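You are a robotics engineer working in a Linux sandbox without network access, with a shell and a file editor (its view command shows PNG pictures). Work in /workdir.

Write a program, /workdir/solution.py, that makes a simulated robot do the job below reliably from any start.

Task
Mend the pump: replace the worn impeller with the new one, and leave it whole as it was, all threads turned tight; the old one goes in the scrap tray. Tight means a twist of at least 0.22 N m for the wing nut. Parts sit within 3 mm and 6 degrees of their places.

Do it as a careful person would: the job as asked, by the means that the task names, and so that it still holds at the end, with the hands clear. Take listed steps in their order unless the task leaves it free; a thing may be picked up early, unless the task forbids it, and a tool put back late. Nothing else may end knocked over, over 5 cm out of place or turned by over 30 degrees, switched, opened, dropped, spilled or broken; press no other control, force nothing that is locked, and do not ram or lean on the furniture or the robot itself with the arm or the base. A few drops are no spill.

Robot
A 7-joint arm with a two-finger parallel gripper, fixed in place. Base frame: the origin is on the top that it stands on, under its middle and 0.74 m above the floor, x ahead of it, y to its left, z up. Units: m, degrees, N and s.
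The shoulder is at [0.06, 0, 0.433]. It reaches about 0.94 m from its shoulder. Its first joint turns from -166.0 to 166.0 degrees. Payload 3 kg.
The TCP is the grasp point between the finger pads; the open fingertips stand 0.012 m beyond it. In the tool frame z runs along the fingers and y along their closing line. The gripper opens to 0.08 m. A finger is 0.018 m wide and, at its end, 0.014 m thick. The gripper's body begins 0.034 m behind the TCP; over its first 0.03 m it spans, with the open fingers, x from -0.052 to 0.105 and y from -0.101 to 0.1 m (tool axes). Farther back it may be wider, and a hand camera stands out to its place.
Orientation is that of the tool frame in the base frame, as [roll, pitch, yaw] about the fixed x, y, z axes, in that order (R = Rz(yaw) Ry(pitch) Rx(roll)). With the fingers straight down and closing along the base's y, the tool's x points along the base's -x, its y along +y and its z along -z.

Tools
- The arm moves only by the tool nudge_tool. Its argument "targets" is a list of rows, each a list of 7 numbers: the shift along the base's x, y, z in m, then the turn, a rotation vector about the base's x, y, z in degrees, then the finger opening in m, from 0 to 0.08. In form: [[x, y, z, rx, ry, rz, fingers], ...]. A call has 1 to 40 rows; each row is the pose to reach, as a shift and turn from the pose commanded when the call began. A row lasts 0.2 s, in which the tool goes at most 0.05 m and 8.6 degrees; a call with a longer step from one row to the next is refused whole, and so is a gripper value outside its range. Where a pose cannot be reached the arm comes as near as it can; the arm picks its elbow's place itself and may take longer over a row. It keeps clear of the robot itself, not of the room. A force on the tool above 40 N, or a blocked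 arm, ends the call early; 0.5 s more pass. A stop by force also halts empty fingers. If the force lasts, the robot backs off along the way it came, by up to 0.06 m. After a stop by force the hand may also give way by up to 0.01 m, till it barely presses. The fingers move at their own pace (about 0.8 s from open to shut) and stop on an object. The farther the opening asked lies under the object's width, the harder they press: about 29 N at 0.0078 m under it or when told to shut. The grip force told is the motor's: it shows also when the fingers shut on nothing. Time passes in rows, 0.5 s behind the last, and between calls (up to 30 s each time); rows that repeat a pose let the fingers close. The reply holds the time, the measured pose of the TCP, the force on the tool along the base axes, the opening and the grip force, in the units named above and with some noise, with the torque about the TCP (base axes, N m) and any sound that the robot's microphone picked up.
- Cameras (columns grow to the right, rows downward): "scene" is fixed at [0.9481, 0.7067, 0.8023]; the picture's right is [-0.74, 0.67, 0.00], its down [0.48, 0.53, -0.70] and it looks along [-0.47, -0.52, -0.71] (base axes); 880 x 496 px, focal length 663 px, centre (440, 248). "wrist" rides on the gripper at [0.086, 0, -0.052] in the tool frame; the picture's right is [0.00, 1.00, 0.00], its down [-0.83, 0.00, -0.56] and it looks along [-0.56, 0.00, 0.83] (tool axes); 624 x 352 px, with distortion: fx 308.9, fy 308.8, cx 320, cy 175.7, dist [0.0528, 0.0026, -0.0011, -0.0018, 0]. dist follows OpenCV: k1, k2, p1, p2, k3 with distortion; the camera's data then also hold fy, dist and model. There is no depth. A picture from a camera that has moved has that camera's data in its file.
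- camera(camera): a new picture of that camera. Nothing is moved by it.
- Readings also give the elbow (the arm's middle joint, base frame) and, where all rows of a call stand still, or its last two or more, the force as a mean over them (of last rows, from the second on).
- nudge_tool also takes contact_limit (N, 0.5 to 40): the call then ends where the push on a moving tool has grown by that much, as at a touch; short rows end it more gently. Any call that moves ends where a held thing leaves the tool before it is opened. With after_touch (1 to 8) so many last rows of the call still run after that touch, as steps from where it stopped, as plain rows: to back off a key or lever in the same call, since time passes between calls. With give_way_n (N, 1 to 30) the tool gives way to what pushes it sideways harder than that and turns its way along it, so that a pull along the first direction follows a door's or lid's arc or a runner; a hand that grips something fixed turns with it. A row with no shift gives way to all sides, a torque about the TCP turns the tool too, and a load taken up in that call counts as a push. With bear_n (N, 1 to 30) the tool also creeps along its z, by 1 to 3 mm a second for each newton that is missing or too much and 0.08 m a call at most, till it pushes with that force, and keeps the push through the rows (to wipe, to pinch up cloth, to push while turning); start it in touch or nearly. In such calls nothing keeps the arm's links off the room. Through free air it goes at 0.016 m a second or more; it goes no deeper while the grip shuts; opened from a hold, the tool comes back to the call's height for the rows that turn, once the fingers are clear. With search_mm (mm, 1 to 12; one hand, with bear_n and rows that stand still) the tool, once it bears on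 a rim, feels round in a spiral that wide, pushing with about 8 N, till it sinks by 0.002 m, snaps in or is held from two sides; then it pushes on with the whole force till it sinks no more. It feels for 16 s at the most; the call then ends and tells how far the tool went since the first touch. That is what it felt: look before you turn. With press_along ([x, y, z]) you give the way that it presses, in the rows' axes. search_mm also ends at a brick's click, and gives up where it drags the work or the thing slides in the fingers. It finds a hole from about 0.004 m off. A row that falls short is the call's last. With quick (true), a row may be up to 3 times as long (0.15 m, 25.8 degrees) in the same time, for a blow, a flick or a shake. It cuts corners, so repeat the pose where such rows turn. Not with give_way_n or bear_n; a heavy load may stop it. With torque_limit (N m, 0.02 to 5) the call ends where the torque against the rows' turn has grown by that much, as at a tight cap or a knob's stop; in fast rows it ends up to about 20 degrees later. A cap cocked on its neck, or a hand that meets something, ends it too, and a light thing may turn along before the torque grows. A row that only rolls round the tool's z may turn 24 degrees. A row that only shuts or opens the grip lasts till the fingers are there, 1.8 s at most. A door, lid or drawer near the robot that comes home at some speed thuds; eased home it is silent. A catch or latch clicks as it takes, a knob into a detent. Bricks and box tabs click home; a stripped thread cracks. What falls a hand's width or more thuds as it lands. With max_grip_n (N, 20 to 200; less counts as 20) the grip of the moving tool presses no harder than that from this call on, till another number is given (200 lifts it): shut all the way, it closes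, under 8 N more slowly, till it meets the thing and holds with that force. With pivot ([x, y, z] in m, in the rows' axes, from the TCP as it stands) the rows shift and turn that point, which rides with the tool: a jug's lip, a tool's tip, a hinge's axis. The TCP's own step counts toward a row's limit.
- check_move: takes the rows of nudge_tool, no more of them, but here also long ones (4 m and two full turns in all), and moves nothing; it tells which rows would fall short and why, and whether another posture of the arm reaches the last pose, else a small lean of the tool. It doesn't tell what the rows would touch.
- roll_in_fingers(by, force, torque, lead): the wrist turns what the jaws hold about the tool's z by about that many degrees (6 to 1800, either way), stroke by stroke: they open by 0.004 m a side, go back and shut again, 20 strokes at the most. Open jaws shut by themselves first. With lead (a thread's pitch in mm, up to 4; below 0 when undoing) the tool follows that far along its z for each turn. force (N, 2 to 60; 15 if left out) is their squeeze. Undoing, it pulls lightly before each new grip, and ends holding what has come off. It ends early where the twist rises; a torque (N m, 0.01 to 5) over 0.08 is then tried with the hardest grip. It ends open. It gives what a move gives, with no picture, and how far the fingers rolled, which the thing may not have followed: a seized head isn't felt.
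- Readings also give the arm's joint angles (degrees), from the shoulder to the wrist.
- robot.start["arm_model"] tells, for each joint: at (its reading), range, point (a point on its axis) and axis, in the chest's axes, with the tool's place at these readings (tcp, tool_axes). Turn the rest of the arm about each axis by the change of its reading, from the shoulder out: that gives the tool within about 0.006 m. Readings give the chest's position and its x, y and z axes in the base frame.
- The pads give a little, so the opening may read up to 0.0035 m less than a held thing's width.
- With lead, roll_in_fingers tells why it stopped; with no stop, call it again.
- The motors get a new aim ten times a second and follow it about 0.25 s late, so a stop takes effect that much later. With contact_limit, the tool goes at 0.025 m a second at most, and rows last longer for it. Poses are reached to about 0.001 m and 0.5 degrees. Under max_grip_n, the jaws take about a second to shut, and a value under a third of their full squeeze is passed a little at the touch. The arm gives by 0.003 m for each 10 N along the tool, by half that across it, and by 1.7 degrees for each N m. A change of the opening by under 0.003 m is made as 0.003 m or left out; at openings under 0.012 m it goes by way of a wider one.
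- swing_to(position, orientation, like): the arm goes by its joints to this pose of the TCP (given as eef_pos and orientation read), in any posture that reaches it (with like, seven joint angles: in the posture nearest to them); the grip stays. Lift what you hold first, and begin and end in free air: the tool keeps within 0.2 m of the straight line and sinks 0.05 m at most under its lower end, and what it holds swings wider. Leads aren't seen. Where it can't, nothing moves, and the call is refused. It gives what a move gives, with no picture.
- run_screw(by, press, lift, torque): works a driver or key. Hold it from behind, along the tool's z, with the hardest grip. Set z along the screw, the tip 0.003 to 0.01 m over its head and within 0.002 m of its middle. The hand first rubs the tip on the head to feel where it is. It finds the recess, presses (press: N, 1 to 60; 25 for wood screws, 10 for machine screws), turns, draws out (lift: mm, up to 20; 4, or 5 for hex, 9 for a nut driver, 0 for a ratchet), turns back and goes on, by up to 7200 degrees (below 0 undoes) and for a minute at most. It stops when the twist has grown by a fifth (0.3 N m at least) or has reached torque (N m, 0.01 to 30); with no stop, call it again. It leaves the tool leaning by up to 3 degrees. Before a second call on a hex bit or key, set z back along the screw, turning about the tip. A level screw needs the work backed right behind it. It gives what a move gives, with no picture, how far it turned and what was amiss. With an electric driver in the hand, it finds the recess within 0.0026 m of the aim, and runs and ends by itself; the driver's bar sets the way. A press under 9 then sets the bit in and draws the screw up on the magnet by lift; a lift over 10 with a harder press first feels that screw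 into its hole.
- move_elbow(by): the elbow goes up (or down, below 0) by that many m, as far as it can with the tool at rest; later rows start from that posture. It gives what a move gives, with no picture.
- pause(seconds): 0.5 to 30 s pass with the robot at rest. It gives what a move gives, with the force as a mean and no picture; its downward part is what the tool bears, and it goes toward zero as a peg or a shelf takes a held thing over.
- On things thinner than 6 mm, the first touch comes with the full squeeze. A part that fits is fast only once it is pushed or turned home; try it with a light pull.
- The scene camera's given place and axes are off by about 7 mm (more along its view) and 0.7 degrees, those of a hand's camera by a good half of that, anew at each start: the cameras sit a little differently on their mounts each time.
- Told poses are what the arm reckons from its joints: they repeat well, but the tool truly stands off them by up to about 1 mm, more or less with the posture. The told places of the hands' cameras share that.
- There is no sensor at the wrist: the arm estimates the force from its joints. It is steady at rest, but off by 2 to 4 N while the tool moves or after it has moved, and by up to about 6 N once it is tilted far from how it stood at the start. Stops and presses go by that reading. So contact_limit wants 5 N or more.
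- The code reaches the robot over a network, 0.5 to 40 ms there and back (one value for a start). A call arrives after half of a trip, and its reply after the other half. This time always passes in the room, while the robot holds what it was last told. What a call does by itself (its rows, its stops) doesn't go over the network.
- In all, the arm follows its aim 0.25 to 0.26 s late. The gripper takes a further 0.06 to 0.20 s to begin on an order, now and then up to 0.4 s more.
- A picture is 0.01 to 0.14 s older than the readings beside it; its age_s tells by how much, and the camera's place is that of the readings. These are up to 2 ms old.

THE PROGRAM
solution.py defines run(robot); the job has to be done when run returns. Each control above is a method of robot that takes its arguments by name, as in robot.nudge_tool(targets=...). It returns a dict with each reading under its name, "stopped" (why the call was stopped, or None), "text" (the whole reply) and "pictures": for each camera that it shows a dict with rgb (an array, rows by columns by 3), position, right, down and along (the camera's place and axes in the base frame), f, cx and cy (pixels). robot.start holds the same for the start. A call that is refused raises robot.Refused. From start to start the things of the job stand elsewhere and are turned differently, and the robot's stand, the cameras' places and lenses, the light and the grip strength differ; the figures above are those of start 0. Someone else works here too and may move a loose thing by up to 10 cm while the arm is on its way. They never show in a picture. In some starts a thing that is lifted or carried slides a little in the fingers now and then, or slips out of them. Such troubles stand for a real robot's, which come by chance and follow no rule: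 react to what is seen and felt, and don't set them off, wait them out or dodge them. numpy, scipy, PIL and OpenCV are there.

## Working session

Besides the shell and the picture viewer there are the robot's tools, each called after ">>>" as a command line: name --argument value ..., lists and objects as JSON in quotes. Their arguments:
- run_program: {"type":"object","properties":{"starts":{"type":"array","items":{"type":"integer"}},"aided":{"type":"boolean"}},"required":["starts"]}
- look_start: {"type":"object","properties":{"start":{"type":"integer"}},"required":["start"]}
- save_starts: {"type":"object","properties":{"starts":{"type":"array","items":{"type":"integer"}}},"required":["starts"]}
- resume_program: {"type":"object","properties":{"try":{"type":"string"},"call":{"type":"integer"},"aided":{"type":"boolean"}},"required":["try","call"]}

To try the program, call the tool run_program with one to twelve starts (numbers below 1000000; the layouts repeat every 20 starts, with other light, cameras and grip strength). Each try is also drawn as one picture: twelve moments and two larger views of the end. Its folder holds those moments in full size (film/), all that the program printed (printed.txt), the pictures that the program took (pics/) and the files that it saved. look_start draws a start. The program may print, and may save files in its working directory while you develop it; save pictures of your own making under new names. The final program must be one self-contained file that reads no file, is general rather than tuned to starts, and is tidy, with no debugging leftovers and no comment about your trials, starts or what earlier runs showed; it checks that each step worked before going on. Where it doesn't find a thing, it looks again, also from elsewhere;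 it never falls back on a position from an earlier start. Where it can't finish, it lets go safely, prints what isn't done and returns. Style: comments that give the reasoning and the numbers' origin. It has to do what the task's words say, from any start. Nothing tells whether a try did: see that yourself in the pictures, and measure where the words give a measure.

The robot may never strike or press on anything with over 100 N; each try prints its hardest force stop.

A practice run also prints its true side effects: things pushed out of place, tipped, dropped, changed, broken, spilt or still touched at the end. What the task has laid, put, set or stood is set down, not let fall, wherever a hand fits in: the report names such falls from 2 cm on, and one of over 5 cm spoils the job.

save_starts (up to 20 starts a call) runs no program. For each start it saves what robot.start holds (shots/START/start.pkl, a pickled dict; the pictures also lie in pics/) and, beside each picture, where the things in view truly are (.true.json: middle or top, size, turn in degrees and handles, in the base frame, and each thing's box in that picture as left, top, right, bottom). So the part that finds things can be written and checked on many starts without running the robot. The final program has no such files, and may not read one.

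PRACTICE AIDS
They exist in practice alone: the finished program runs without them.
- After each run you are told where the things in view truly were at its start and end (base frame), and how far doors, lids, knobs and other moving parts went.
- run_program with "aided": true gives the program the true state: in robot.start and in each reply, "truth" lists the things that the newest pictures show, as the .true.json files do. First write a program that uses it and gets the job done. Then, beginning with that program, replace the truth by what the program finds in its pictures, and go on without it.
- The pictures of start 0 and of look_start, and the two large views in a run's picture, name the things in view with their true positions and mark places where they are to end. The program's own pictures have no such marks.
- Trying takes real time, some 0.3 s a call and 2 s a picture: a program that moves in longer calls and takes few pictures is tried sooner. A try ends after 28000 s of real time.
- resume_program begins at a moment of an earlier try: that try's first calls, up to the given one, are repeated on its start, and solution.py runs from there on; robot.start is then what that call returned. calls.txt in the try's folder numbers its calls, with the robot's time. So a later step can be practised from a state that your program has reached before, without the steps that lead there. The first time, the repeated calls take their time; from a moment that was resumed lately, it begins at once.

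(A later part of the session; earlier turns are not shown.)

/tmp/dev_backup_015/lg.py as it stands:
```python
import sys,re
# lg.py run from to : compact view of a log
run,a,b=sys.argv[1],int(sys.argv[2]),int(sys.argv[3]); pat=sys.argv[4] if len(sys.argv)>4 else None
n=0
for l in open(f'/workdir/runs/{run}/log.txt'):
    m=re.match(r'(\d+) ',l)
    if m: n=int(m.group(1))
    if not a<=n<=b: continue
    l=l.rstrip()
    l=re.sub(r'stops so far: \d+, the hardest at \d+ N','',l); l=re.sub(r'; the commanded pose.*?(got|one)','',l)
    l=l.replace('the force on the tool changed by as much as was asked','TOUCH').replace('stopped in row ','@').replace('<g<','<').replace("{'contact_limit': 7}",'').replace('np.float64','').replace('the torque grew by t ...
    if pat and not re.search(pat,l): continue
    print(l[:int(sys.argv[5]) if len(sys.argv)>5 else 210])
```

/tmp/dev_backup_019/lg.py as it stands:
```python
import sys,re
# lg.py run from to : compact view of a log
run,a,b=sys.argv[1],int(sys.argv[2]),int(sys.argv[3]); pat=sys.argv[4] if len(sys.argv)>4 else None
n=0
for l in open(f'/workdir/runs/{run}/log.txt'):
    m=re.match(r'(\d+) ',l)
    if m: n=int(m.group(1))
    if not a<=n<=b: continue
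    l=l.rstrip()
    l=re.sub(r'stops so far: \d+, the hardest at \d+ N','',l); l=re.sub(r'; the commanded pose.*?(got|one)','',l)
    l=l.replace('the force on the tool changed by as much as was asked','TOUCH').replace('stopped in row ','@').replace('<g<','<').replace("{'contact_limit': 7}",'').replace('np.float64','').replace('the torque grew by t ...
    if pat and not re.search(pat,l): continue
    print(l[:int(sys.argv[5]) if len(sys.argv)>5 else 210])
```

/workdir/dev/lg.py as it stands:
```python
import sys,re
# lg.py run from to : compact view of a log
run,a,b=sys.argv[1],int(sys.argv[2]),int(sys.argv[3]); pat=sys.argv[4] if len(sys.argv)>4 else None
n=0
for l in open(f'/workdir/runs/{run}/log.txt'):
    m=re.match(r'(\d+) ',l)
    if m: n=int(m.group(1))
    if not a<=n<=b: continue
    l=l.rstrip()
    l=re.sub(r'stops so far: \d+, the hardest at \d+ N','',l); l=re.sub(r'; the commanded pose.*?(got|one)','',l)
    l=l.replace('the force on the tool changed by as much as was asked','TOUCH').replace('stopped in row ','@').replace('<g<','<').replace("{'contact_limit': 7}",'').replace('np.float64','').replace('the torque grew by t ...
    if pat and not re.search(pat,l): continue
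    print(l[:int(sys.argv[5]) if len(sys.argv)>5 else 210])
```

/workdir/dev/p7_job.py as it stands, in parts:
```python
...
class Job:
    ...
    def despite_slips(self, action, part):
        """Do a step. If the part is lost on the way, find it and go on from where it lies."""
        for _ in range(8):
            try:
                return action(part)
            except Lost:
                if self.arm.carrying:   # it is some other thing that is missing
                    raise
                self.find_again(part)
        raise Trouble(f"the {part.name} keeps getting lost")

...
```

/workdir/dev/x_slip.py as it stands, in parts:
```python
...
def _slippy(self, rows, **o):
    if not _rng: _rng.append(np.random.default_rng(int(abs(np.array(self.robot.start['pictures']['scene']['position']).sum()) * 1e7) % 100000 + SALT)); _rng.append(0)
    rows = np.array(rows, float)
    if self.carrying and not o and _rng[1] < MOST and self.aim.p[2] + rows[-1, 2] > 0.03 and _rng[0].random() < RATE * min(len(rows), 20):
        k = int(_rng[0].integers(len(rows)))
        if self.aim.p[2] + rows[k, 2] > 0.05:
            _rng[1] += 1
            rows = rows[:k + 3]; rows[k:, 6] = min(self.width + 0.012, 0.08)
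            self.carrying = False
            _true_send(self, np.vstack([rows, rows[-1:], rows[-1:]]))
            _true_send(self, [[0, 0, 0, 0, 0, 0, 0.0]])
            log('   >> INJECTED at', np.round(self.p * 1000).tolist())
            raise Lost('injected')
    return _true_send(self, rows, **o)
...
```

View /tmp/m1.png

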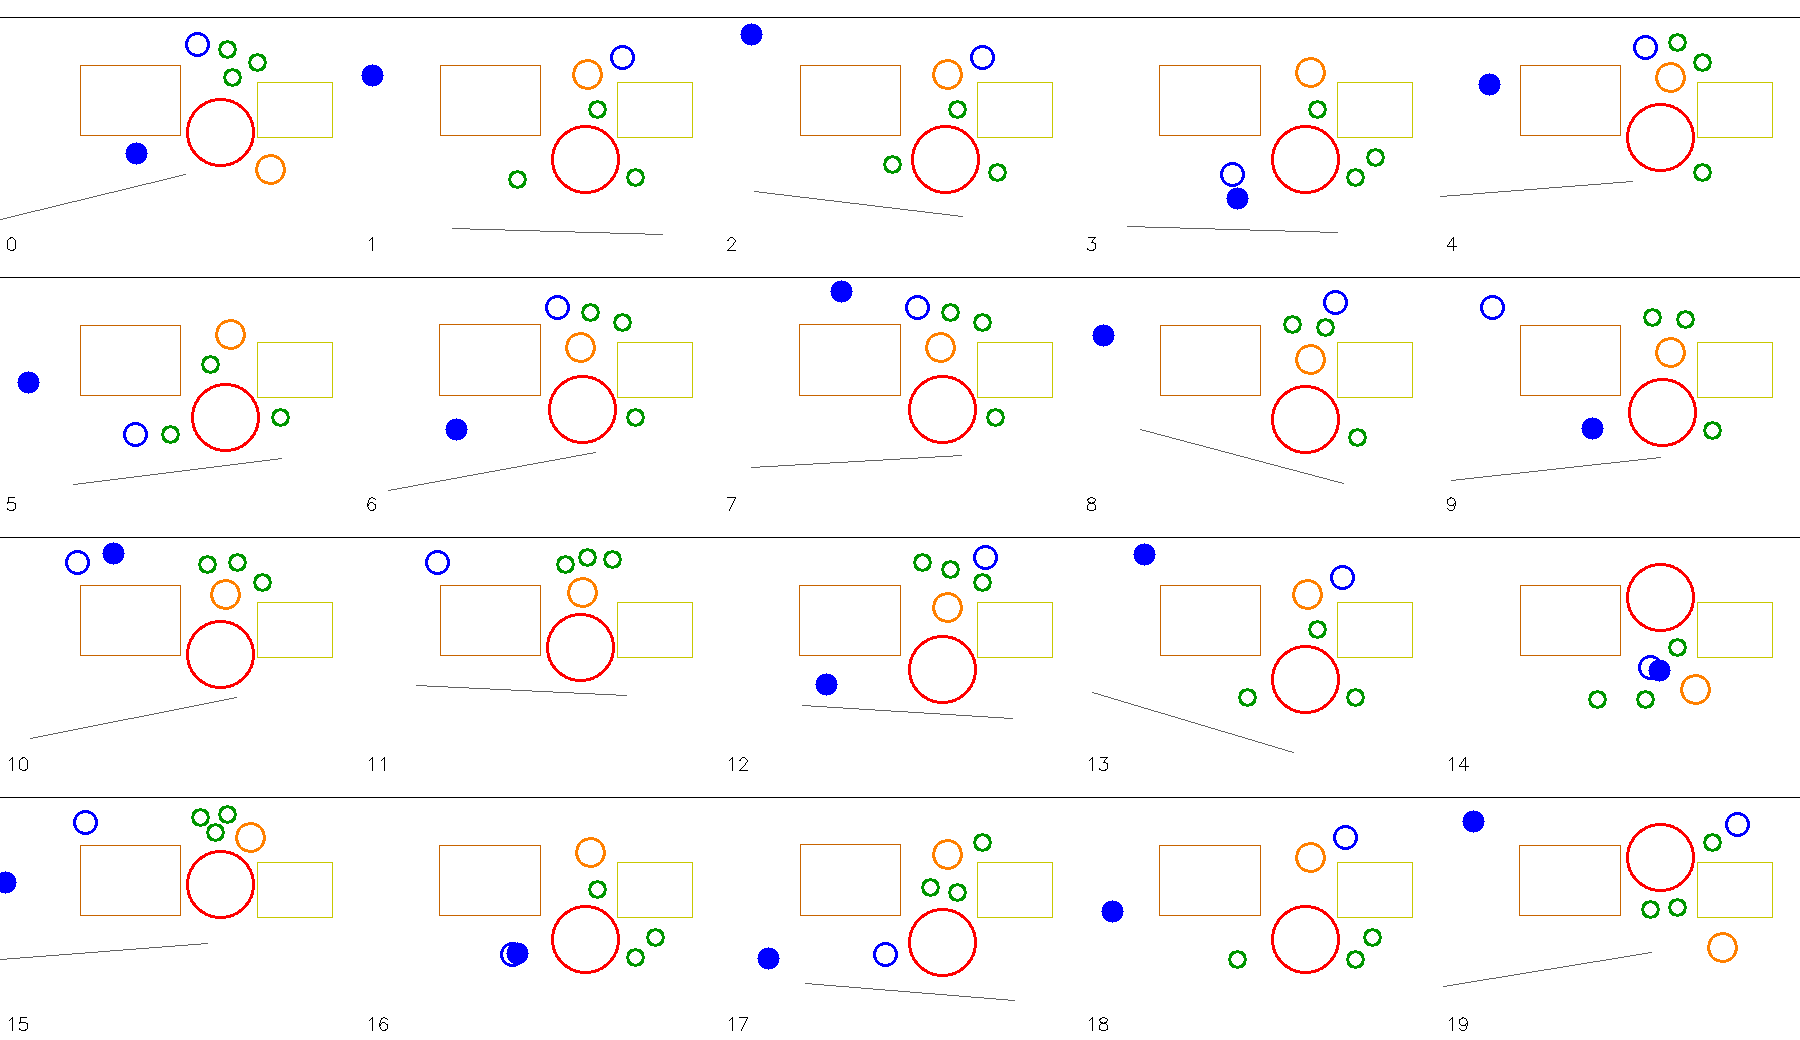

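>>> run_program --starts '[0,1,2,3,4,5,6,7,8,9,11,12]' --aided true

```text
start 0: the program ran to its end; ended at 2032 s after 1239 calls; force stops 0; side effects: none; picture: runs/023_start0/film.png
truly, at the start (base frame, m): new impeller middle [0.493, 0.064, 0.01], turned -174.0 degrees; impeller cup middle [0.48, 0.17, 0.076], turned 180.0 degrees; clamp yoke middle [0.48, 0.156, 0.105], turned 180.0 degrees; wing nut middle [0.48, 0.114, 0.109], turned 180.0 degrees; wing nut middle [0.529, 0.198, 0.109], turned 180.0 degrees; wing nut middle [0.432, 0.198, 0.109], turned 180.0 degrees; pump scrap top [0.81, 0.15, 0.004], turned 180.0 degrees
truly, at the end (base frame, m): impeller cup middle [0.481, 0.17, 0.076], turned -178.0 degrees; clamp yoke middle [0.493, 0.177, 0.104], turned -60.0 degrees; wing nut middle [0.48, 0.114, 0.109], turned 144.0 degrees; wing nut middle [0.529, 0.198, 0.109], turned 30.0 degrees; wing nut middle [0.432, 0.198, 0.109], turned -26.0 degrees; worn impeller middle [0.815, 0.149, 0.014], turned 101.0 degrees; pump scrap top [0.811, 0.15, 0.004], turned 180.0 degrees; pump leaflet middle [0.409, -0.127, 0.133], turned -167.0 degrees; scrap tray middle [0.811, 0.15, 0.015], turned 180.0 degrees
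The pump is mended.

start 1: the program ran to its end; ended at 1108 s after 643 calls; force stops 0; side effects: none; picture: runs/023_start1/film.png
truly, at the start (base frame, m): new impeller middle [0.244, 0.119, 0.01], turned 36.0 degrees; impeller cup middle [0.48, 0.07, 0.076], turned 180.0 degrees; clamp yoke middle [0.48, 0.056, 0.105], turned 180.0 degrees; wing nut middle [0.48, 0.014, 0.109], turned -180.0 degrees; wing nut middle [0.528, 0.098, 0.109], turned -180.0 degrees; wing nut middle [0.432, 0.098, 0.109], turned -180.0 degrees; pump scrap top [0.81, 0.05, 0.004], turned 180.0 degrees; pump leaflet middle [0.611, -0.294, 0.133], turned 178.0 degrees; wire spool middle [0.418, -0.477, 0.323], turned -125.0 degrees
truly, at the end (base frame, m): new impeller middle [0.46, 0.08, 0.083], turned 42.0 degrees; impeller cup middle [0.676, 0.119, 0.016], turned -154.0 degrees; clamp yoke middle [0.666, -0.064, 0.012], turned 160.0 degrees; wing nut middle [0.77, -0.086, 0.009], turned -74.0 degrees; wing nut middle [0.535, -0.09, 0.009], turned -78.0 degrees; wing nut middle [0.696, 0.049, 0.009], turned -33.0 degrees; worn impeller middle [0.815, 0.048, 0.014], turned 153.0 degrees; pump scrap top [0.811, 0.05, 0.004], turned -180.0 degrees; scrap tray middle [0.811, 0.05, 0.015], turned -180.0 degrees
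Stopped: the new impeller has fallen and is not to be seen. Not done: fit the new impeller; fit the cup; fit the yoke; tighten the first wing nut; tighten the second wing nut; tighten the third wing nut.

start 2: the program ran to its end; ended at 1181 s after 646 calls; force stops 0; side effects: impeller worn was dropped, not set down; picture: runs/023_start2/film.png
truly, at the start (base frame, m): new impeller middle [0.283, 0.202, 0.01], turned -150.0 degrees; impeller cup middle [0.48, 0.07, 0.076], turned 180.0 degrees; clamp yoke middle [0.48, 0.056, 0.105], turned 180.0 degrees; wing nut middle [0.48, 0.014, 0.109], turned 180.0 degrees; wing nut middle [0.529, 0.098, 0.109], turned 180.0 degrees; wing nut middle [0.432, 0.098, 0.109], turned 180.0 degrees; pump scrap top [0.81, 0.05, 0.004], turned 180.0 degrees
truly, at the end (base frame, m): new impeller middle [0.283, 0.202, 0.01], turned -150.0 degrees; impeller cup middle [0.681, 0.119, 0.016], turned -109.0 degrees; clamp yoke middle [0.666, -0.064, 0.012], turned 160.0 degrees; wing nut middle [0.701, 0.049, 0.009], turned -33.0 degrees; wing nut middle [0.775, -0.08, 0.009], turned -74.0 degrees; wing nut middle [0.67, 0.053, 0.007], turned -81.0 degrees; worn impeller middle [0.622, 0.151, 0.021], turned -81.0 degrees; pump scrap top [0.81, 0.049, 0.004], turned 180.0 degrees; scrap tray middle [0.81, 0.049, 0.015], turned 180.0 degrees
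Stopped: the hand has no room to take the worn impeller. Not done: put the worn impeller in the scrap tray; fit the new impeller; fit the cup; fit the yoke; tighten the first wing nut; tighten the second wing nut; tighten the third wing nut.

start 3: the program ran to its end; ended at 1600 s after 1043 calls; force stops 0; side effects: none; picture: runs/023_start3/film.png
truly, at the start (base frame, m): new impeller middle [0.484, -0.076, 0.01], turned -50.0 degrees; impeller cup middle [0.43, 0.12, 0.076], turned 180.0 degrees; clamp yoke middle [0.43, 0.106, 0.105], turned 180.0 degrees; wing nut middle [0.43, 0.064, 0.109], turned -180.0 degrees; wing nut middle [0.478, 0.148, 0.109], turned -180.0 degrees; wing nut middle [0.382, 0.148, 0.109], turned -180.0 degrees; pump scrap top [0.76, 0.1, 0.004], turned 180.0 degrees; pump leaflet middle [0.471, -0.241, 0.133], turned 178.0 degrees; wire spool middle [0.368, -0.427, 0.323], turned -125.0 degrees; penetrating oil can middle [0.57, -0.44, 0.381], turned 0.0 degrees; lid middle [0.57, -0.44, 0.453], turned 0.0 degrees
truly, at the end (base frame, m): impeller cup middle [0.431, 0.12, 0.076], turned -180.0 degrees; clamp yoke middle [0.431, 0.106, 0.104], turned 180.0 degrees; wing nut middle [0.43, 0.064, 0.109], turned 147.0 degrees; wing nut middle [0.478, 0.148, 0.109], turned 34.0 degrees; wing nut middle [0.382, 0.148, 0.109], turned 18.0 degrees; worn impeller middle [0.764, 0.103, 0.014], turned 98.0 degrees; pump scrap top [0.76, 0.1, 0.004], turned 180.0 degrees; pump leaflet middle [0.471, -0.241, 0.133], turned 178.0 degrees; scrap tray middle [0.76, 0.1, 0.015], turned 180.0 degrees
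The pump is mended.

start 4: the program ran to its end; ended at 1264 s after 724 calls; force stops 0; side effects: none; picture: runs/023_start4/film.png
truly, at the start (base frame, m): new impeller middle [0.319, 0.151, 0.01], turned 9.0 degrees; impeller cup middle [0.48, 0.12, 0.076], turned 180.0 degrees; clamp yoke middle [0.48, 0.106, 0.105], turned 180.0 degrees; wing nut middle [0.48, 0.064, 0.109], turned 180.0 degrees; wing nut middle [0.529, 0.148, 0.109], turned 180.0 degrees; wing nut middle [0.432, 0.148, 0.109], turned 180.0 degrees; pump scrap top [0.81, 0.1, 0.004], turned 180.0 degrees; pump leaflet middle [0.403, -0.16, 0.133], turned -176.0 degrees
truly, at the end (base frame, m): impeller cup middle [0.48, 0.12, 0.076], turned 135.0 degrees; clamp yoke middle [0.608, 0.05, 0.012], turned -17.0 degrees; wing nut middle [0.671, 0.234, 0.009], turned -46.0 degrees; wing nut middle [0.751, -0.031, 0.009], turned -55.0 degrees; wing nut middle [0.746, 0.194, 0.009], turned -81.0 degrees; worn impeller middle [0.81, 0.099, 0.014], turned 97.0 degrees; pump scrap top [0.811, 0.1, 0.004], turned 180.0 degrees; scrap tray middle [0.811, 0.1, 0.015], turned 180.0 degrees; pump leaflet middle [0.403, -0.16, 0.133], turned -176.0 degrees
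Stopped: the yoke has fallen and can't be stood up. Not done: fit the yoke; tighten the first wing nut; tighten the second wing nut; tighten the third wing nut.

start 5: the program ran to its end; ended at 714 s after 443 calls; force stops 0; side effects: none; picture: runs/023_start5/film.png
truly, at the start (base frame, m): new impeller middle [0.277, 0.025, 0.01], turned 138.0 degrees; impeller cup middle [0.48, 0.07, 0.076], turned 180.0 degrees; clamp yoke middle [0.48, 0.056, 0.105], turned 180.0 degrees; wing nut middle [0.48, 0.014, 0.109], turned 180.0 degrees; wing nut middle [0.529, 0.098, 0.109], turned 180.0 degrees; wing nut middle [0.432, 0.098, 0.109], turned 180.0 degrees; pump scrap top [0.81, 0.05, 0.004], turned 180.0 degrees
truly, at the end (base frame, m): new impeller middle [0.277, 0.025, 0.01], turned 138.0 degrees; impeller cup middle [0.48, 0.07, 0.076], turned -180.0 degrees; clamp yoke middle [0.542, 0.051, 0.056], turned -140.0 degrees; wing nut middle [0.78, -0.048, 0.009], turned -87.0 degrees; wing nut middle [0.7, 0.051, 0.009], turned -33.0 degrees; wing nut middle [0.556, -0.084, 0.009], turned -78.0 degrees; pump scrap top [0.81, 0.05, 0.004], turned 180.0 degrees; scrap tray middle [0.81, 0.05, 0.015], turned 180.0 degrees
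Stopped: the yoke has fallen and is not to be seen. Not done: take off the yoke; take off the cup; put the worn impeller in the scrap tray; fit the new impeller; fit the cup; fit the yoke; tighten the first wing nut; tighten the second wing nut; tighten the third wing nut.

start 6: the program ran to its end; ended at 1507 s after 987 calls; force stops 1, the hardest at 40 N; side effects: none; picture: runs/023_start6/film.png
truly, at the start (base frame, m): new impeller middle [0.34, 0.243, 0.01], turned 87.0 degrees; impeller cup middle [0.29, 0.389, 0.076], turned -135.0 degrees; clamp yoke middle [0.3, 0.379, 0.105], turned -135.0 degrees; wing nut middle [0.33, 0.349, 0.109], turned -135.0 degrees; wing nut middle [0.304, 0.443, 0.109], turned -135.0 degrees; wing nut middle [0.236, 0.374, 0.109], turned -135.0 degrees; pump scrap top [0.537, 0.608, 0.004], turned -135.0 degrees
truly, at the end (base frame, m): impeller cup middle [0.29, 0.389, 0.076], turned -135.0 degrees; clamp yoke middle [0.3, 0.379, 0.104], turned -135.0 degrees; wing nut middle [0.33, 0.349, 0.109], turned 7.0 degrees; wing nut middle [0.304, 0.443, 0.109], turned 18.0 degrees; wing nut middle [0.236, 0.374, 0.109], turned -171.0 degrees; worn impeller middle [0.552, 0.599, 0.014], turned -69.0 degrees; pump scrap top [0.538, 0.608, 0.004], turned -135.0 degrees; pump leaflet middle [0.534, 0.176, 0.133], turned -125.0 degrees; scrap tray middle [0.538, 0.608, 0.015], turned -135.0 degrees
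The pump is mended.

start 7: the program ran to its end; ended at 1497 s after 990 calls; force stops 0; side effects: none; picture: runs/023_start7/film.png
truly, at the start (base frame, m): new impeller middle [0.182, 0.474, 0.01], turned -173.0 degrees; impeller cup middle [0.29, 0.389, 0.076], turned -135.0 degrees; clamp yoke middle [0.3, 0.379, 0.105], turned -135.0 degrees; wing nut middle [0.329, 0.349, 0.109], turned -135.0 degrees; wing nut middle [0.304, 0.443, 0.109], turned -135.0 degrees; wing nut middle [0.236, 0.374, 0.109], turned -135.0 degrees; pump scrap top [0.537, 0.608, 0.004], turned -135.0 degrees; pump leaflet middle [0.517, 0.187, 0.133], turned -132.0 degrees; wire spool middle [0.633, -0.042, 0.323], turned -80.0 degrees; penetrating oil can middle [0.785, 0.092, 0.381], turned 45.0 degrees; lid middle [0.785, 0.092, 0.453], turned 45.0 degrees
truly, at the end (base frame, m): impeller cup middle [0.29, 0.389, 0.076], turned -135.0 degrees; clamp yoke middle [0.3, 0.379, 0.104], turned -135.0 degrees; wing nut middle [0.329, 0.349, 0.109], turned -2.0 degrees; wing nut middle [0.304, 0.443, 0.109], turned 76.0 degrees; wing nut middle [0.236, 0.374, 0.109], turned -159.0 degrees; worn impeller middle [0.55, 0.6, 0.014], turned -69.0 degrees; pump scrap top [0.538, 0.609, 0.004], turned -135.0 degrees; pump leaflet middle [0.517, 0.187, 0.133], turned -132.0 degrees; scrap tray middle [0.538, 0.609, 0.015], turned -135.0 degrees
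The pump is mended.

start 8: the program ran to its end; ended at 1554 s after 1043 calls; force stops 0; side effects: none; picture: runs/023_start8/film.png
truly, at the start (base frame, m): new impeller middle [0.267, 0.219, 0.01], turned 6.0 degrees; impeller cup middle [0.48, 0.17, 0.076], turned 180.0 degrees; clamp yoke middle [0.48, 0.156, 0.105], turned 180.0 degrees; wing nut middle [0.48, 0.114, 0.109], turned -180.0 degrees; wing nut middle [0.528, 0.198, 0.109], turned -180.0 degrees; wing nut middle [0.432, 0.198, 0.109], turned -180.0 degrees; pump scrap top [0.81, 0.15, 0.004], turned 180.0 degrees; pump leaflet middle [0.517, -0.121, 0.133], turned 165.0 degrees; wire spool middle [0.418, -0.377, 0.323], turned -125.0 degrees; penetrating oil can middle [0.62, -0.39, 0.381], turned 0.0 degrees; wire spool middle [0.34, -0.377, 0.323], turned 139.0 degrees; wire spool middle [0.26, -0.377, 0.323], turned 117.0 degrees
truly, at the end (base frame, m): impeller cup middle [0.48, 0.17, 0.076], turned 131.0 degrees; clamp yoke middle [0.481, 0.156, 0.104], turned 180.0 degrees; wing nut middle [0.48, 0.114, 0.109], turned 145.0 degrees; wing nut middle [0.528, 0.198, 0.109], turned 33.0 degrees; wing nut middle [0.432, 0.198, 0.109], turned -22.0 degrees; worn impeller middle [0.814, 0.15, 0.014], turned 101.0 degrees; pump scrap top [0.811, 0.15, 0.004], turned -180.0 degrees; pump leaflet middle [0.517, -0.121, 0.133], turned 165.0 degrees; scrap tray middle [0.811, 0.15, 0.015], turned -180.0 degrees
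The pump is mended.

start 9: the program ran to its end; ended at 1343 s after 699 calls; force stops 0; side effects: impeller worn was dropped, not set down; picture: runs/023_start9/film.png
truly, at the start (base frame, m): new impeller middle [0.348, 0.395, 0.01], turned 94.0 degrees; impeller cup middle [0.219, 0.46, 0.076], turned -135.0 degrees; clamp yoke middle [0.229, 0.45, 0.105], turned -135.0 degrees; wing nut middle [0.259, 0.42, 0.109], turned -135.0 degrees; wing nut middle [0.234, 0.514, 0.109], turned -135.0 degrees; wing nut middle [0.165, 0.445, 0.109], turned -135.0 degrees; pump scrap top [0.467, 0.679, 0.004], turned -135.0 degrees
truly, at the end (base frame, m): impeller cup middle [0.332, 0.609, 0.016], turned -144.0 degrees; clamp yoke middle [0.423, 0.507, 0.012], turned -170.0 degrees; wing nut middle [0.021, 0.424, 0.009], turned 27.0 degrees; wing nut middle [0.517, 0.567, 0.009], turned -47.0 degrees; wing nut middle [0.293, 0.67, 0.009], turned 3.0 degrees; worn impeller middle [0.494, 0.873, 0.01], turned -74.0 degrees; pump scrap top [0.467, 0.68, 0.004], turned -135.0 degrees; scrap tray middle [0.467, 0.68, 0.015], turned -135.0 degrees
Stopped: the worn impeller has fallen and can't be stood up. Not done: put the worn impeller in the scrap tray; fit the new impeller; fit the cup; fit the yoke; tighten the first wing nut; tighten the second wing nut; tighten the third wing nut.

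start 11: the program ran to its end; ended at 1488 s after 794 calls; force stops 0; side effects: pump nut on the floor; picture: runs/023_start11/film.png
truly, at the start (base frame, m): new impeller middle [0.194, 0.269, 0.01], turned -36.0 degrees; impeller cup middle [0.48, 0.17, 0.076], turned 180.0 degrees; clamp yoke middle [0.48, 0.156, 0.105], turned 180.0 degrees; wing nut middle [0.48, 0.114, 0.109], turned 180.0 degrees; wing nut middle [0.529, 0.198, 0.109], turned 180.0 degrees; wing nut middle [0.432, 0.198, 0.109], turned 180.0 degrees; pump scrap top [0.81, 0.15, 0.004], turned 180.0 degrees
truly, at the end (base frame, m): impeller cup middle [0.481, 0.17, 0.076], turned -40.0 degrees; clamp yoke middle [0.48, 0.156, 0.105], turned 180.0 degrees; wing nut middle [0.371, 0.285, 0.009], turned -54.0 degrees; wing nut middle [0.605, 0.289, 0.009], turned -8.0 degrees; worn impeller middle [0.814, 0.147, 0.014], turned 101.0 degrees; pump scrap top [0.811, 0.15, 0.004], turned 180.0 degrees; pump leaflet middle [0.538, -0.073, 0.133], turned 177.0 degrees; scrap tray middle [0.811, 0.15, 0.015], turned 180.0 degrees
Stopped: the hand has no room to take the first wing nut. Not done: tighten the first wing nut; tighten the second wing nut; tighten the third wing nut.

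start 12: the program ran to its end; ended at 1611 s after 1044 calls; force stops 0; side effects: none; picture: runs/023_start12/film.png
truly, at the start (base frame, m): new impeller middle [0.265, -0.348, 0.01], turned -117.0 degrees; impeller cup middle [0.389, -0.29, 0.076], turned 135.0 degrees; clamp yoke middle [0.379, -0.3, 0.105], turned 135.0 degrees; wing nut middle [0.349, -0.33, 0.109], turned 135.0 degrees; wing nut middle [0.443, -0.304, 0.109], turned 135.0 degrees; wing nut middle [0.374, -0.236, 0.109], turned 135.0 degrees; pump scrap top [0.608, -0.537, 0.004], turned 135.0 degrees; wire spool middle [-0.042, -0.633, 0.323], turned -170.0 degrees; penetrating oil can middle [0.092, -0.785, 0.381], turned -45.0 degrees; pump leaflet middle [0.264, -0.568, 0.133], turned 131.0 degrees
truly, at the end (base frame, m): impeller cup middle [0.389, -0.29, 0.076], turned 135.0 degrees; clamp yoke middle [0.378, -0.301, 0.104], turned 135.0 degrees; wing nut middle [0.349, -0.33, 0.109], turned -47.0 degrees; wing nut middle [0.443, -0.304, 0.109], turned -36.0 degrees; wing nut middle [0.374, -0.236, 0.109], turned -87.0 degrees; worn impeller middle [0.61, -0.541, 0.014], turned 105.0 degrees; pump scrap top [0.609, -0.538, 0.004], turned 135.0 degrees; pump leaflet middle [0.264, -0.568, 0.133], turned 131.0 degrees; scrap tray middle [0.609, -0.538, 0.015], turned 135.0 degrees
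The pump is mended.
```

```bash
cd /workdir/dev; for s in 0 1 2 3 4 5 6 7 8 9 11 12; do echo "== $s"; python lg.py 023_start$s 0 3000 '>> (SLIPPED|INJ|find_again|grab|insert.*False|seated.*False|start_thread.*, 0)|REFUSED|unflip' 120 | sed 's/   >> //; s/wing nut/nut/; s/find_again/F/; s/INJECTED/INJ/' | tr -d "'" | uniq -c | sed 's/^ *1 //' | head -40; done
```

```text
== 0
INJ at [695.0, 90.0, 160.0]
SLIPPED
F (first nut, [673.6, 109.1, 0.0] y150.7, 0, True)
INJ at [670.0, 270.0, 160.0]
SLIPPED
F (third nut, [655.9, 252.1, 11.0] y134.9, 122, False)
grab (third nut, 0.0)
INJ at [675.0, 270.0, 30.0]
SLIPPED
F (third nut, [629.4, 296.8, 11.0] y165.2, 122, False)
grab (third nut, 0)
INJ at [625.0, 285.0, 83.0]
SLIPPED
F (third nut, [590.4, 326.0, 11.0] y-121.8, 122, False)
grab (third nut, None)
F (third nut, [575.1, 342.0, 11.0] y-84.0, 122, False)
grab (third nut, 0)
F (third nut, [630.6, 279.8, 11.0] y-136.9, 122, False)
grab (third nut, None)
F (third nut, [611.9, 298.0, 8.5] y-168.6, 97, False)
grab (third nut, -34)
SLIPPED
F (third nut, [624.9, 253.3, 11.0] y50.3, 122, False)
grab (third nut, 8)
F (third nut, [618.6, 283.6, 11.0] y102.9, 122, False)
grab (third nut, 52)
F (third nut, [675.5, 269.6, 0.0] y15.9, 0, True)
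INJ at [563.0, 152.0, 160.0]
SLIPPED
F (yoke, [607.7, 114.1, 12.6] y46.5, 19, False)
grab (yoke, 0.0)
F (yoke, [655.0, 116.2, 0.0] y24.9, 0, True)
INJ at [480.0, 169.0, 159.0]
SLIPPED
F (cup, [480.1, 169.9, 60.0] y-0.0, 0, False)
seated (yoke, False, [-0.2, -0.1, 1.9], -0.9, 0.4)
== 1
INJ at [670.0, -50.0, 160.0]
SLIPPED
F (yoke, [672.9, -48.5, 0.0] y9.7, 0, True)
INJ at [612.0, 104.0, 160.0]
SLIPPED
F (new impeller, [568.5, 96.4, 37.0] y127.8, 81, False)
grab (new impeller, -34)
F (new impeller, [478.9, -72.0, 0.0] y21.6, 0, True)
INJ at [480.0, 69.0, 75.0]
SLIPPED
F (new impeller, [480.3, 70.1, 66.0] y-0.8, 0, False)
INJ at [480.0, 70.0, 160.0]
SLIPPED
== 2
INJ at [731.0, -33.0, 160.0]
SLIPPED
F (first nut, [681.1, 14.8, 0.0] y112.6, 0, True)
INJ at [647.0, 67.0, 180.0]
SLIPPED
F (worn impeller, [725.4, -73.2, 8.9] y43.5, 61, False)
grab (worn impeller, None)
F (worn impeller, [799.4, -30.3, 9.0] y30.4, 60, False)
grab (worn impeller, None)
F (worn impeller, [841.3, 63.4, 9.4] y6.8, 58, False)
grab (worn impeller, None)
F (worn impeller, [820.4, -34.8, 8.4] y28.2, 49, False)
grab (worn impeller, None)
F (worn impeller, [853.7, 65.8, 5.9] y3.3, 55, False)
grab (worn impeller, None)
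F (worn impeller, [846.5, -29.8, 3.3] y34.8, 48, False)
grab (worn impeller, None)
F (worn impeller, [853.8, 63.0, 10.3] y21.2, 54, False)
grab (worn impeller, None)
F (worn impeller, [928.9, 354.0, 0.6] y31.8, 34, False)
== 3
INJ at [464.0, 142.0, 160.0]
SLIPPED
F (second nut, [381.4, 147.2, 107.6] y140.4, 1, False)
INJ at [599.0, 21.0, 160.0]
SLIPPED
F (yoke, [605.1, 14.8, 0.0] y75.1, 0, True)
SLIPPED
F (yoke, [576.0, -35.4, 0.0] y63.0, 0, True)
INJ at [721.0, -35.0, 159.0]
SLIPPED
F (first nut, [723.1, -33.5, 0.0] y107.4, 0, True)
INJ at [576.0, 101.0, 160.0]
SLIPPED
F (first nut, [584.9, 95.4, 0.0] y175.0, 0, True)
INJ at [599.0, 104.0, 161.0]
SLIPPED
F (second nut, [659.8, 25.5, 0.0] y26.0, 0, True)
== 4
INJ at [681.0, 165.0, 160.0]
SLIPPED
F (cup, [665.0, 163.5, 0.0] y4.1, 0, True)
INJ at [480.0, 120.0, 160.0]
SLIPPED
F (yoke, [643.3, 66.1, 23.5] y13.4, 180, False)
grab (yoke, None)
F (yoke, [636.1, 65.8, 23.5] y8.7, 180, False)
grab (yoke, None)
F (yoke, [628.5, 64.5, 23.5] y9.0, 180, False)
grab (yoke, None)
F (yoke, [620.2, 63.4, 23.5] y8.3, 180, False)
grab (yoke, None)
F (yoke, [612.3, 62.3, 23.5] y7.5, 180, False)
grab (yoke, None)
F (yoke, [612.4, 61.1, 23.5] y7.7, 180, False)
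grab (yoke, None)
F (yoke, [614.7, 66.4, 23.5] y11.1, 180, False)
grab (yoke, None)
F (yoke, [614.3, 65.2, 23.5] y11.7, 180, False)
grab (yoke, None)
F (yoke, [613.0, 63.6, 23.5] y12.6, 180, False)
== 5
INJ at [565.0, 30.0, 160.0]
SLIPPED
== 6
SLIPPED
F (second nut, [250.9, 515.5, 0.0] y152.7, 0, True)
INJ at [358.0, 584.0, 160.0]
SLIPPED
F (second nut, [357.2, 584.3, 0.0] y161.1, 0, True)
INJ at [290.0, 390.0, 113.0]
SLIPPED
F (yoke, [289.9, 390.3, 93.0] y75.0, 0, False)
== 7
INJ at [329.0, 513.0, 160.0]
SLIPPED
F (second nut, [138.9, 428.4, 8.4] y30.6, 91, False)
grab (second nut, 52)
F (second nut, [360.2, 600.9, 0.0] y26.8, 0, True)
INJ at [350.0, 583.0, 160.0]
SLIPPED
F (third nut, [348.8, 582.3, 0.0] y176.7, 0, True)
INJ at [350.0, 583.0, 160.0]
SLIPPED
F (third nut, [351.7, 581.3, 0.0] y174.0, 0, True)
== 8
INJ at [660.0, 245.0, 32.0]
SLIPPED
F (third nut, [658.1, 243.6, 0.0] y135.7, 0, True)
INJ at [676.0, 176.0, 107.0]
SLIPPED
F (cup, [674.4, 174.7, 0.0] y5.3, 0, True)
INJ at [581.0, 176.0, 160.0]
SLIPPED
F (first nut, [616.2, 157.4, 0.0] y10.8, 0, True)
INJ at [688.0, 235.0, 160.0]
SLIPPED
F (second nut, [714.2, 235.7, 0.0] y132.5, 0, True)
== 9
INJ at [410.0, 572.0, 352.0]
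SLIPPED
F (worn impeller, [317.2, 454.5, 0.5] y51.4, 30, False)
grab (worn impeller, None)
F (worn impeller, [218.7, 348.6, 1.3] y42.8, 7, False)
grab (worn impeller, None)
F (worn impeller, [317.6, 445.4, 0.0] y43.4, 0, False)
grab (worn impeller, None)
F (worn impeller, [484.1, 715.3, 12.3] y65.4, 65, False)
grab (worn impeller, None)
F (worn impeller, [404.4, 695.0, 2.1] y30.0, 39, False)
grab (worn impeller, None)
F (worn impeller, [289.7, 586.1, 17.6] y5.4, 77, False)
grab (worn impeller, None)
F (worn impeller, [408.5, 510.7, 0.1] y23.5, 8, False)
grab (worn impeller, None)
F (worn impeller, [415.8, 604.1, 14.8] y95.3, 74, False)
grab (worn impeller, None)
F (worn impeller, [493.5, 874.3, 0.0] y46.2, 0, False)
== 11
INJ at [451.0, 177.0, 160.0]
SLIPPED
F (third nut, [479.4, 114.5, 107.2] y124.1, 2, False)
INJ at [479.0, 170.0, 160.0]
SLIPPED
F (yoke, [480.3, 170.7, 93.0] y30.0, 0, False)
INJ at [587.0, 115.0, 160.0]
SLIPPED
F (new impeller, [619.8, 114.1, 0.0] y-0.2, 0, True)
INJ at [543.0, 196.0, 160.0]
SLIPPED
F (cup, [683.9, 314.1, 34.2] y4.3, 175, False)
grab (cup, -38)
F (cup, [652.9, 287.2, 29.0] y70.5, 90, False)
grab (cup, 46)
F (cup, [682.7, 280.9, 0.0] y4.5, 0, True)
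== 12
INJ at [375.0, -236.0, 122.0]
SLIPPED
F (second nut, [374.8, -236.6, 106.0] y75.5, 0, False)
INJ at [369.0, -340.0, 160.0]
SLIPPED
F (third nut, [385.1, -428.7, 10.4] y81.8, 86, False)
grab (third nut, 0.0)
F (third nut, [593.3, -350.8, 7.6] y95.6, 88, False)
grab (third nut, -34)
F (third nut, [605.9, -338.3, 0.0] y9.3, 0, True)
INJ at [473.0, -350.0, 160.0]
SLIPPED
F (third nut, [530.7, -345.9, 0.0] y-0.1, 0, True)
```

```bash
cd /workdir/dev && python lg.py 023_start11 640 800 '>>|PIC.*nut\(|close_on' 220 | tail -60
```

```text
   >> find_again ('cup', '[682.7, 280.9, 0.0] y4.5', 0, True)
   >> watch ('cup', True, '[682.3, 280.7, 0.0] y4.5')
   >> watch ('cup', True, '[683.1, 281.1, 0.0] y4.5')
666 1246s _slippy<jaws<close_on<take [682.8, 280.9, 27.9] y34.4 l-0 F [0, 1, 1] T 0.04 w56.9 j [84, 33, 37, -28]
   >> close_on ('cup', True, '[682.7, 280.9, 0.0] y4.5', [0.1, 0.0, 27.9])
   >> insert ('cup', True)
   >> seated ('cup', True, [0.0, 0.0, 0.6], 0.0, 0.0)
   >> watch ('yoke', True, '[663.1, 179.9, -0.0] y-43.0')
   >> watch ('yoke', True, '[664.9, 180.0, -0.0] y-43.2')
692 1294s _slippy<jaws<close_on<take [664.3, 179.5, 21.2] y16.8 l0 F [1, 1, 1] T 0.07 w23.0 j [99, 8, 24, -5]
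   >> close_on ('yoke', True, '[664.0, 179.9, -0.0] y-43.0', [0.1, 0.0, 21.2])
   >> insert ('yoke', True)
   >> seated ('yoke', True, [0.3, 0.7, 0.5], -0.1, 0.6)
   >> locate ('first wing nut', '[613.9, 248.7, 0.0] y-144.0')
   >> watch ('first wing nut', False, '[613.9, 248.7, 0.0] y-144.0')
   >> locate ('first wing nut', '[880.5, 196.7, 0.0] y147.1')
   >> watch ('first wing nut', False, '[880.5, 196.7, 0.0] y147.1')
   >> watch ('first wing nut', False, '[869.4, 87.5, 0.0] y-145.6')
   >> locate ('first wing nut', '[744.6, 107.9, 0.0] y125.0')
   >> watch ('first wing nut', False, '[744.6, 107.9, 0.0] y125.0')
   >> locate ('first wing nut', '[742.0, 106.3, 0.0] y113.7')
   >> watch ('first wing nut', False, '[742.0, 106.3, 0.0] y113.7')
   >> locate ('first wing nut', '[890.0, 113.5, 0.0] y81.1')
   >> watch ('first wing nut', False, '[890.0, 113.5, 0.0] y81.1')
   >> watch ('first wing nut', False, '[857.0, 211.3, 0.0] y-0.7')
   >> locate ('first wing nut', '[741.5, 107.0, 0.0] y-67.2')
   >> watch ('first wing nut', False, '[741.5, 107.0, 0.0] y-67.2')
   >> locate ('first wing nut', '[890.3, 116.1, 0.0] y-93.6')
   >> watch ('first wing nut', False, '[890.3, 116.1, 0.0] y-93.6')
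```

View /workdir/runs/023_start11/film.png

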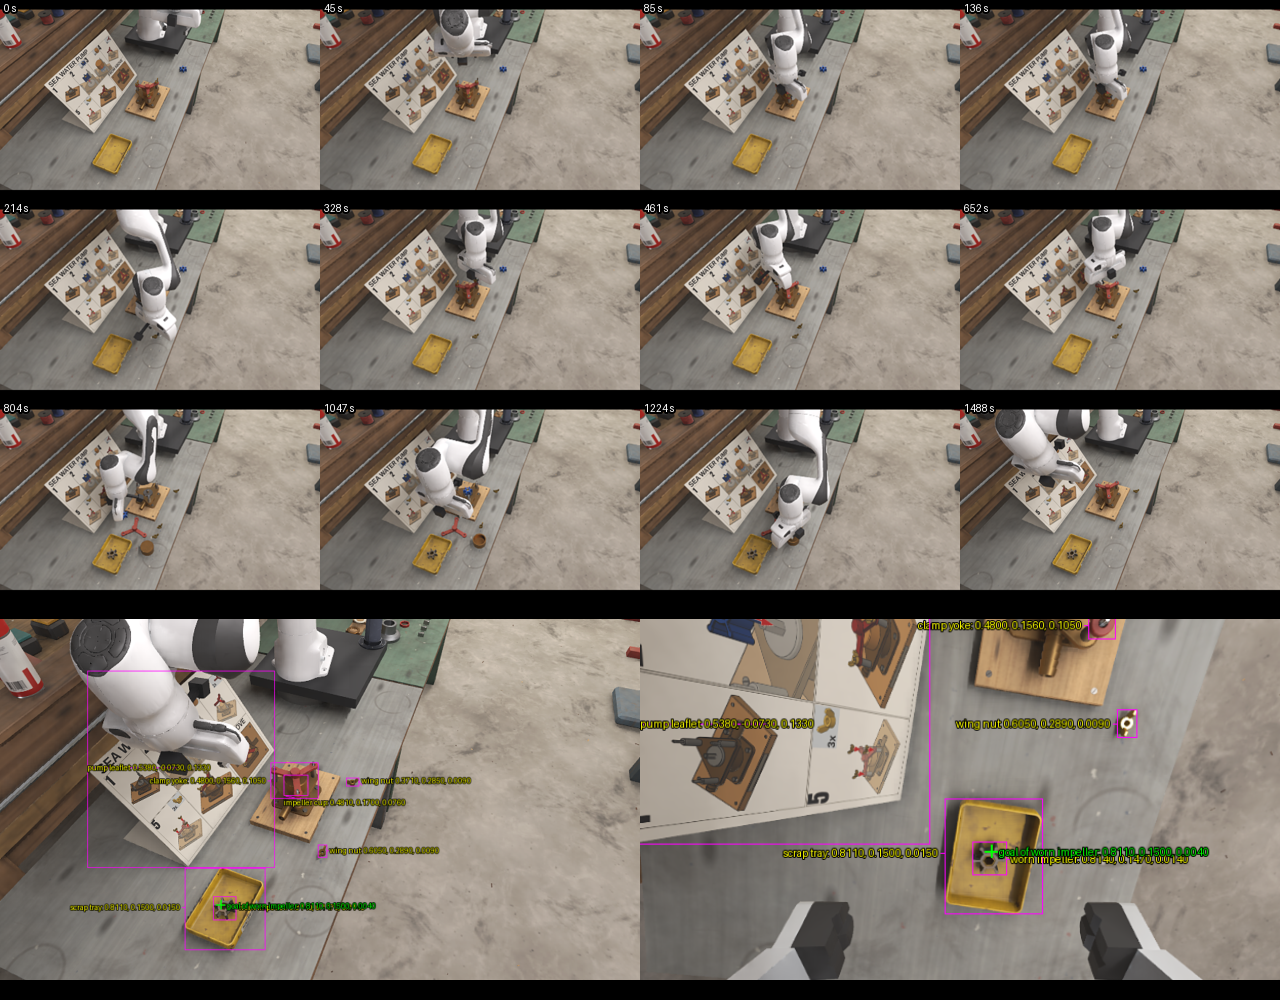

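```bash
cd /workdir/runs && for d in 01[2-5]_start* 019_start* 023_start*; do grep -n -B3 'left the tool' $d/log.txt 2>/dev/null | sed 's/_slippy<//g; s/F \[[^]]*\] T [-0-9.]* //; s/j \[[^]]*\]//; s/; the commanded pose.*//' | cut -c1-190 | sed "s/^/${d:1:2}${d:9} /" ; done | grep -v '>> ' | cut -c1-200 | head -120
```

```text
130 539-479 748s settle<take<fit [676.0, 125.0, 28.3] y-169.0 l0 w74.9   stops so far: 1, the hardest at 40 N
130 540-480 749s jaws<close_on<g<take [676.0, 125.0, 28.3] y-169.0 l0 w57.8   stops so far: 1, the hardest at 40 N
130 542:481 751s rise<travel<go<insert [675.3, 124.6, 117.4] y-169.0 l0 w0.0   stops so far: 1, the hardest at 40 N stopped in row 4: the held thing left the tool
140 108-92 137s lifts<unscrew<lift_off<take_off [528.2, 197.4, 120.4] y157.8 l-0 w14.2  
140 109-93 142s draw_off<unscrew<lift_off<take_off [528.3, 197.4, 155.7] y157.8 l-0 w14.2  {'contact_limit': 30}
140 110-94 142s rise<travel<go<park [528.2, 197.6, 160.0] y157.8 l-0 w14.2  
140 111:95 144s travel<go<park<take_off [680.5, 204.5, 159.8] y153.6 l-1 w0.0   heard: thud stopped in row 5: the held thing left the tool
145 105-89 134s roll<unscrew<lift_off<take_off [528.5, 97.8, 120.0] y147.0 l0 w14.3  
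145 106-90 135s lifts<unscrew<lift_off<take_off [528.6, 97.7, 123.0] y146.9 l0 w14.3  
145 107-91 136s lifts<unscrew<lift_off<take_off [528.4, 97.7, 120.4] y146.8 l0 w14.3  
145 108:92 138s draw_off<unscrew<lift_off<take_off [528.2, 98.0, 137.0] y146.9 l0 w0.0  {'contact_limit': 30} stopped in row 9: the held thing left the tool
1523 192-162 254s lifts<unscrew<lift_off<take_off [381.5, 147.7, 120.7] y159.8 l-0 w14.3  
1523 193-163 258s draw_off<unscrew<lift_off<take_off [381.5, 147.1, 155.6] y159.8 l-0 w14.3  {'contact_limit': 30}
1523 194-164 259s rise<travel<go<park [381.0, 147.1, 159.3] y159.7 l-0 w14.3  
1523 195:165 262s travel<go<park<take_off [665.2, 19.8, 159.7] y136.8 l0 w0.0   heard: thud stopped in row 11: the held thing left the tool
1525 110-94 143s travel<go<park<take_off [680.4, 69.4, 159.9] y141.4 l0 w14.3  
1525 111-95 144s travel<go<park<take_off [680.1, 69.5, 159.9] y141.4 l-0 w14.3  
1525 112-96 PIC wrist picture<park<take_off wing nut(679, 70, 155) y-61.0 t0
1525 113:97 146s set_down<park<take_off [680.1, 70.2, 32.0] y141.4 l-0 w0.0   stopped in row 6: the held thing left the tool
1913 469-416 612s jaws<close_on<take<pick_up [348.3, 201.0, 22.6] y74.4 l12 w44.7  
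1913 471-417 614s rise<travel<go<park [348.3, 200.5, 159.4] y74.4 l12 w44.7  
1913 472:418 616s travel<go<park<take [478.3, 134.2, 159.7] y94.4 l0 w0.0   heard: thud stopped in row 7: the held thing left the tool
1913 --
1913 611-535 817s feel_to<take<pick_up<do_up [680.6, 159.5, 14.1] y148.9 l0 w42.1  {'contact_limit': 7}
1913 612-536 818s jaws<close_on<take<pick_up [680.6, 159.4, 14.2] y148.9 l0 w14.0  
1913 614:537 819s rise<travel<go<start_thread [680.2, 159.1, 119.9] y148.9 l0 w0.0   stopped in row 4: the held thing left the tool
1917 407-360 518s jaws<close_on<reach_for<lift_off [360.8, 318.4, 87.8] y75.1 l0 w57.8  
1917 409-361 522s draw_off<lift_off<pick_up<take_off [360.3, 318.0, 122.8] y75.1 l0 w57.8  {'contact_limit': 30}
1917 410:362 524s rise<travel<go<park [360.3, 318.3, 160.3] y75.2 l0 w0.0   stopped in row 2: the held thing left the tool
1923 408-360 519s draw_off<lift_off<pick_up<take_off [430.0, 119.2, 123.3] y90.2 l0 w57.7  {'contact_limit': 30}
1923 409-361 520s rise<travel<go<park [429.6, 119.2, 160.3] y90.1 l-0 w57.7  
1923 410:362 522s travel<go<park<take_off [630.8, 214.2, 160.4] y95.3 l0 w23.7   heard: thud stopped in row 7: the held thing left the tool
1923 --
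1923 601-528 817s feel_to<take<pick_up<fit [620.9, -1.6, 20.8] y74.8 l0 w43.9  {'contact_limit': 7}
1923 602-529 818s jaws<close_on<take<pick_up [620.9, -1.6, 20.8] y74.8 l0 w23.2  
1923 604:530 820s rise<travel<go<insert [620.5, -1.9, 143.0] y74.8 l0 w0.0   stopped in row 5: the held thing left the tool
1932 254-224 315s lifts<unscrew<lift_off<pick_up [374.3, -235.2, 120.2] y98.4 l-0 w14.3  
1932 255-225 319s draw_off<unscrew<lift_off<pick_up [373.7, -235.3, 155.6] y98.4 l0 w14.3  {'contact_limit': 30}
1932 256-226 320s rise<travel<go<park [373.7, -235.2, 160.0] y98.5 l0 w14.3  
1932 257:227 322s travel<go<park<take_off [505.1, -325.7, 160.3] y84.1 l-0 w0.0   heard: thud stopped in row 5: the held thing left the tool
1932 --
1932 421-369 604s jaws<close_on<grab<pick_up [576.1, -315.7, 16.0] y31.4 l-24 w32.6  
1932 424:370 608s rise<travel<go<park [576.0, -315.1, 113.4] y31.4 l-24 w0.0   stopped in row 4: the held thing left the tool
1932 --
1932 750-654 1073s feel_to<take<pick_up<fit [442.9, -477.1, 20.9] y-140.7 l0 w43.5  {'contact_limit': 7}
1932 751-655 1074s jaws<close_on<take<pick_up [442.8, -477.1, 21.0] y-141.1 l-0 w23.2  
1932 753:656 1076s rise<travel<go<insert [442.9, -476.8, 115.0] y-141.1 l-0 w0.0   stopped in row 4: the held thing left the tool
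1932 --
1932 942-820 1329s feel_to<take<pick_up<do_up [643.8, -416.1, 14.7] y-109.8 l0 w41.9  {'contact_limit': 7}
1932 943-821 1331s jaws<close_on<take<pick_up [642.9, -415.5, 14.3] y-109.8 l0 w14.3  
1932 945:822 1332s rise<travel<go<start_thread [642.9, -416.0, 134.5] y-109.8 l0 w0.0   stopped in row 5: the held thing left the tool
230 561-486 814s jaws<close_on<grab [611.4, 307.0, 18.0] y101.5 l44 w14.9  
230 564:487 818s rise<travel<go [610.3, 306.6, 135.4] y101.6 l44 w0.0   stopped in row 5: the held thing left the tool
233 604-528 828s feel_to<take<pick_up [578.1, -35.7, 20.7] y-87.7 l-0 w43.9  {'contact_limit': 7}
233 605-529 830s jaws<close_on<take [578.1, -35.7, 20.7] y-87.8 l-0 w23.2  
233 607:530 831s rise<travel<go [577.6, -35.5, 160.0] y-87.7 l-0 w0.0   heard: thud stopped in row 5: the held thing left the tool
236 262-230 330s lifts<unscrew<lift_off [235.5, 375.0, 120.9] y-160.1 l-0 w14.1  
236 263-231 334s draw_off<unscrew<lift_off [235.8, 374.6, 155.5] y-160.1 l-0 w14.1  {'contact_limit': 30}
236 264-232 336s rise<travel<go [235.7, 374.6, 159.7] y-160.1 l-0 w14.1  
236 265:233 338s travel<go<park [328.7, 536.5, 159.4] y-161.6 l-0 w0.0   heard: thud stopped in row 6: the held thing left the tool
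```

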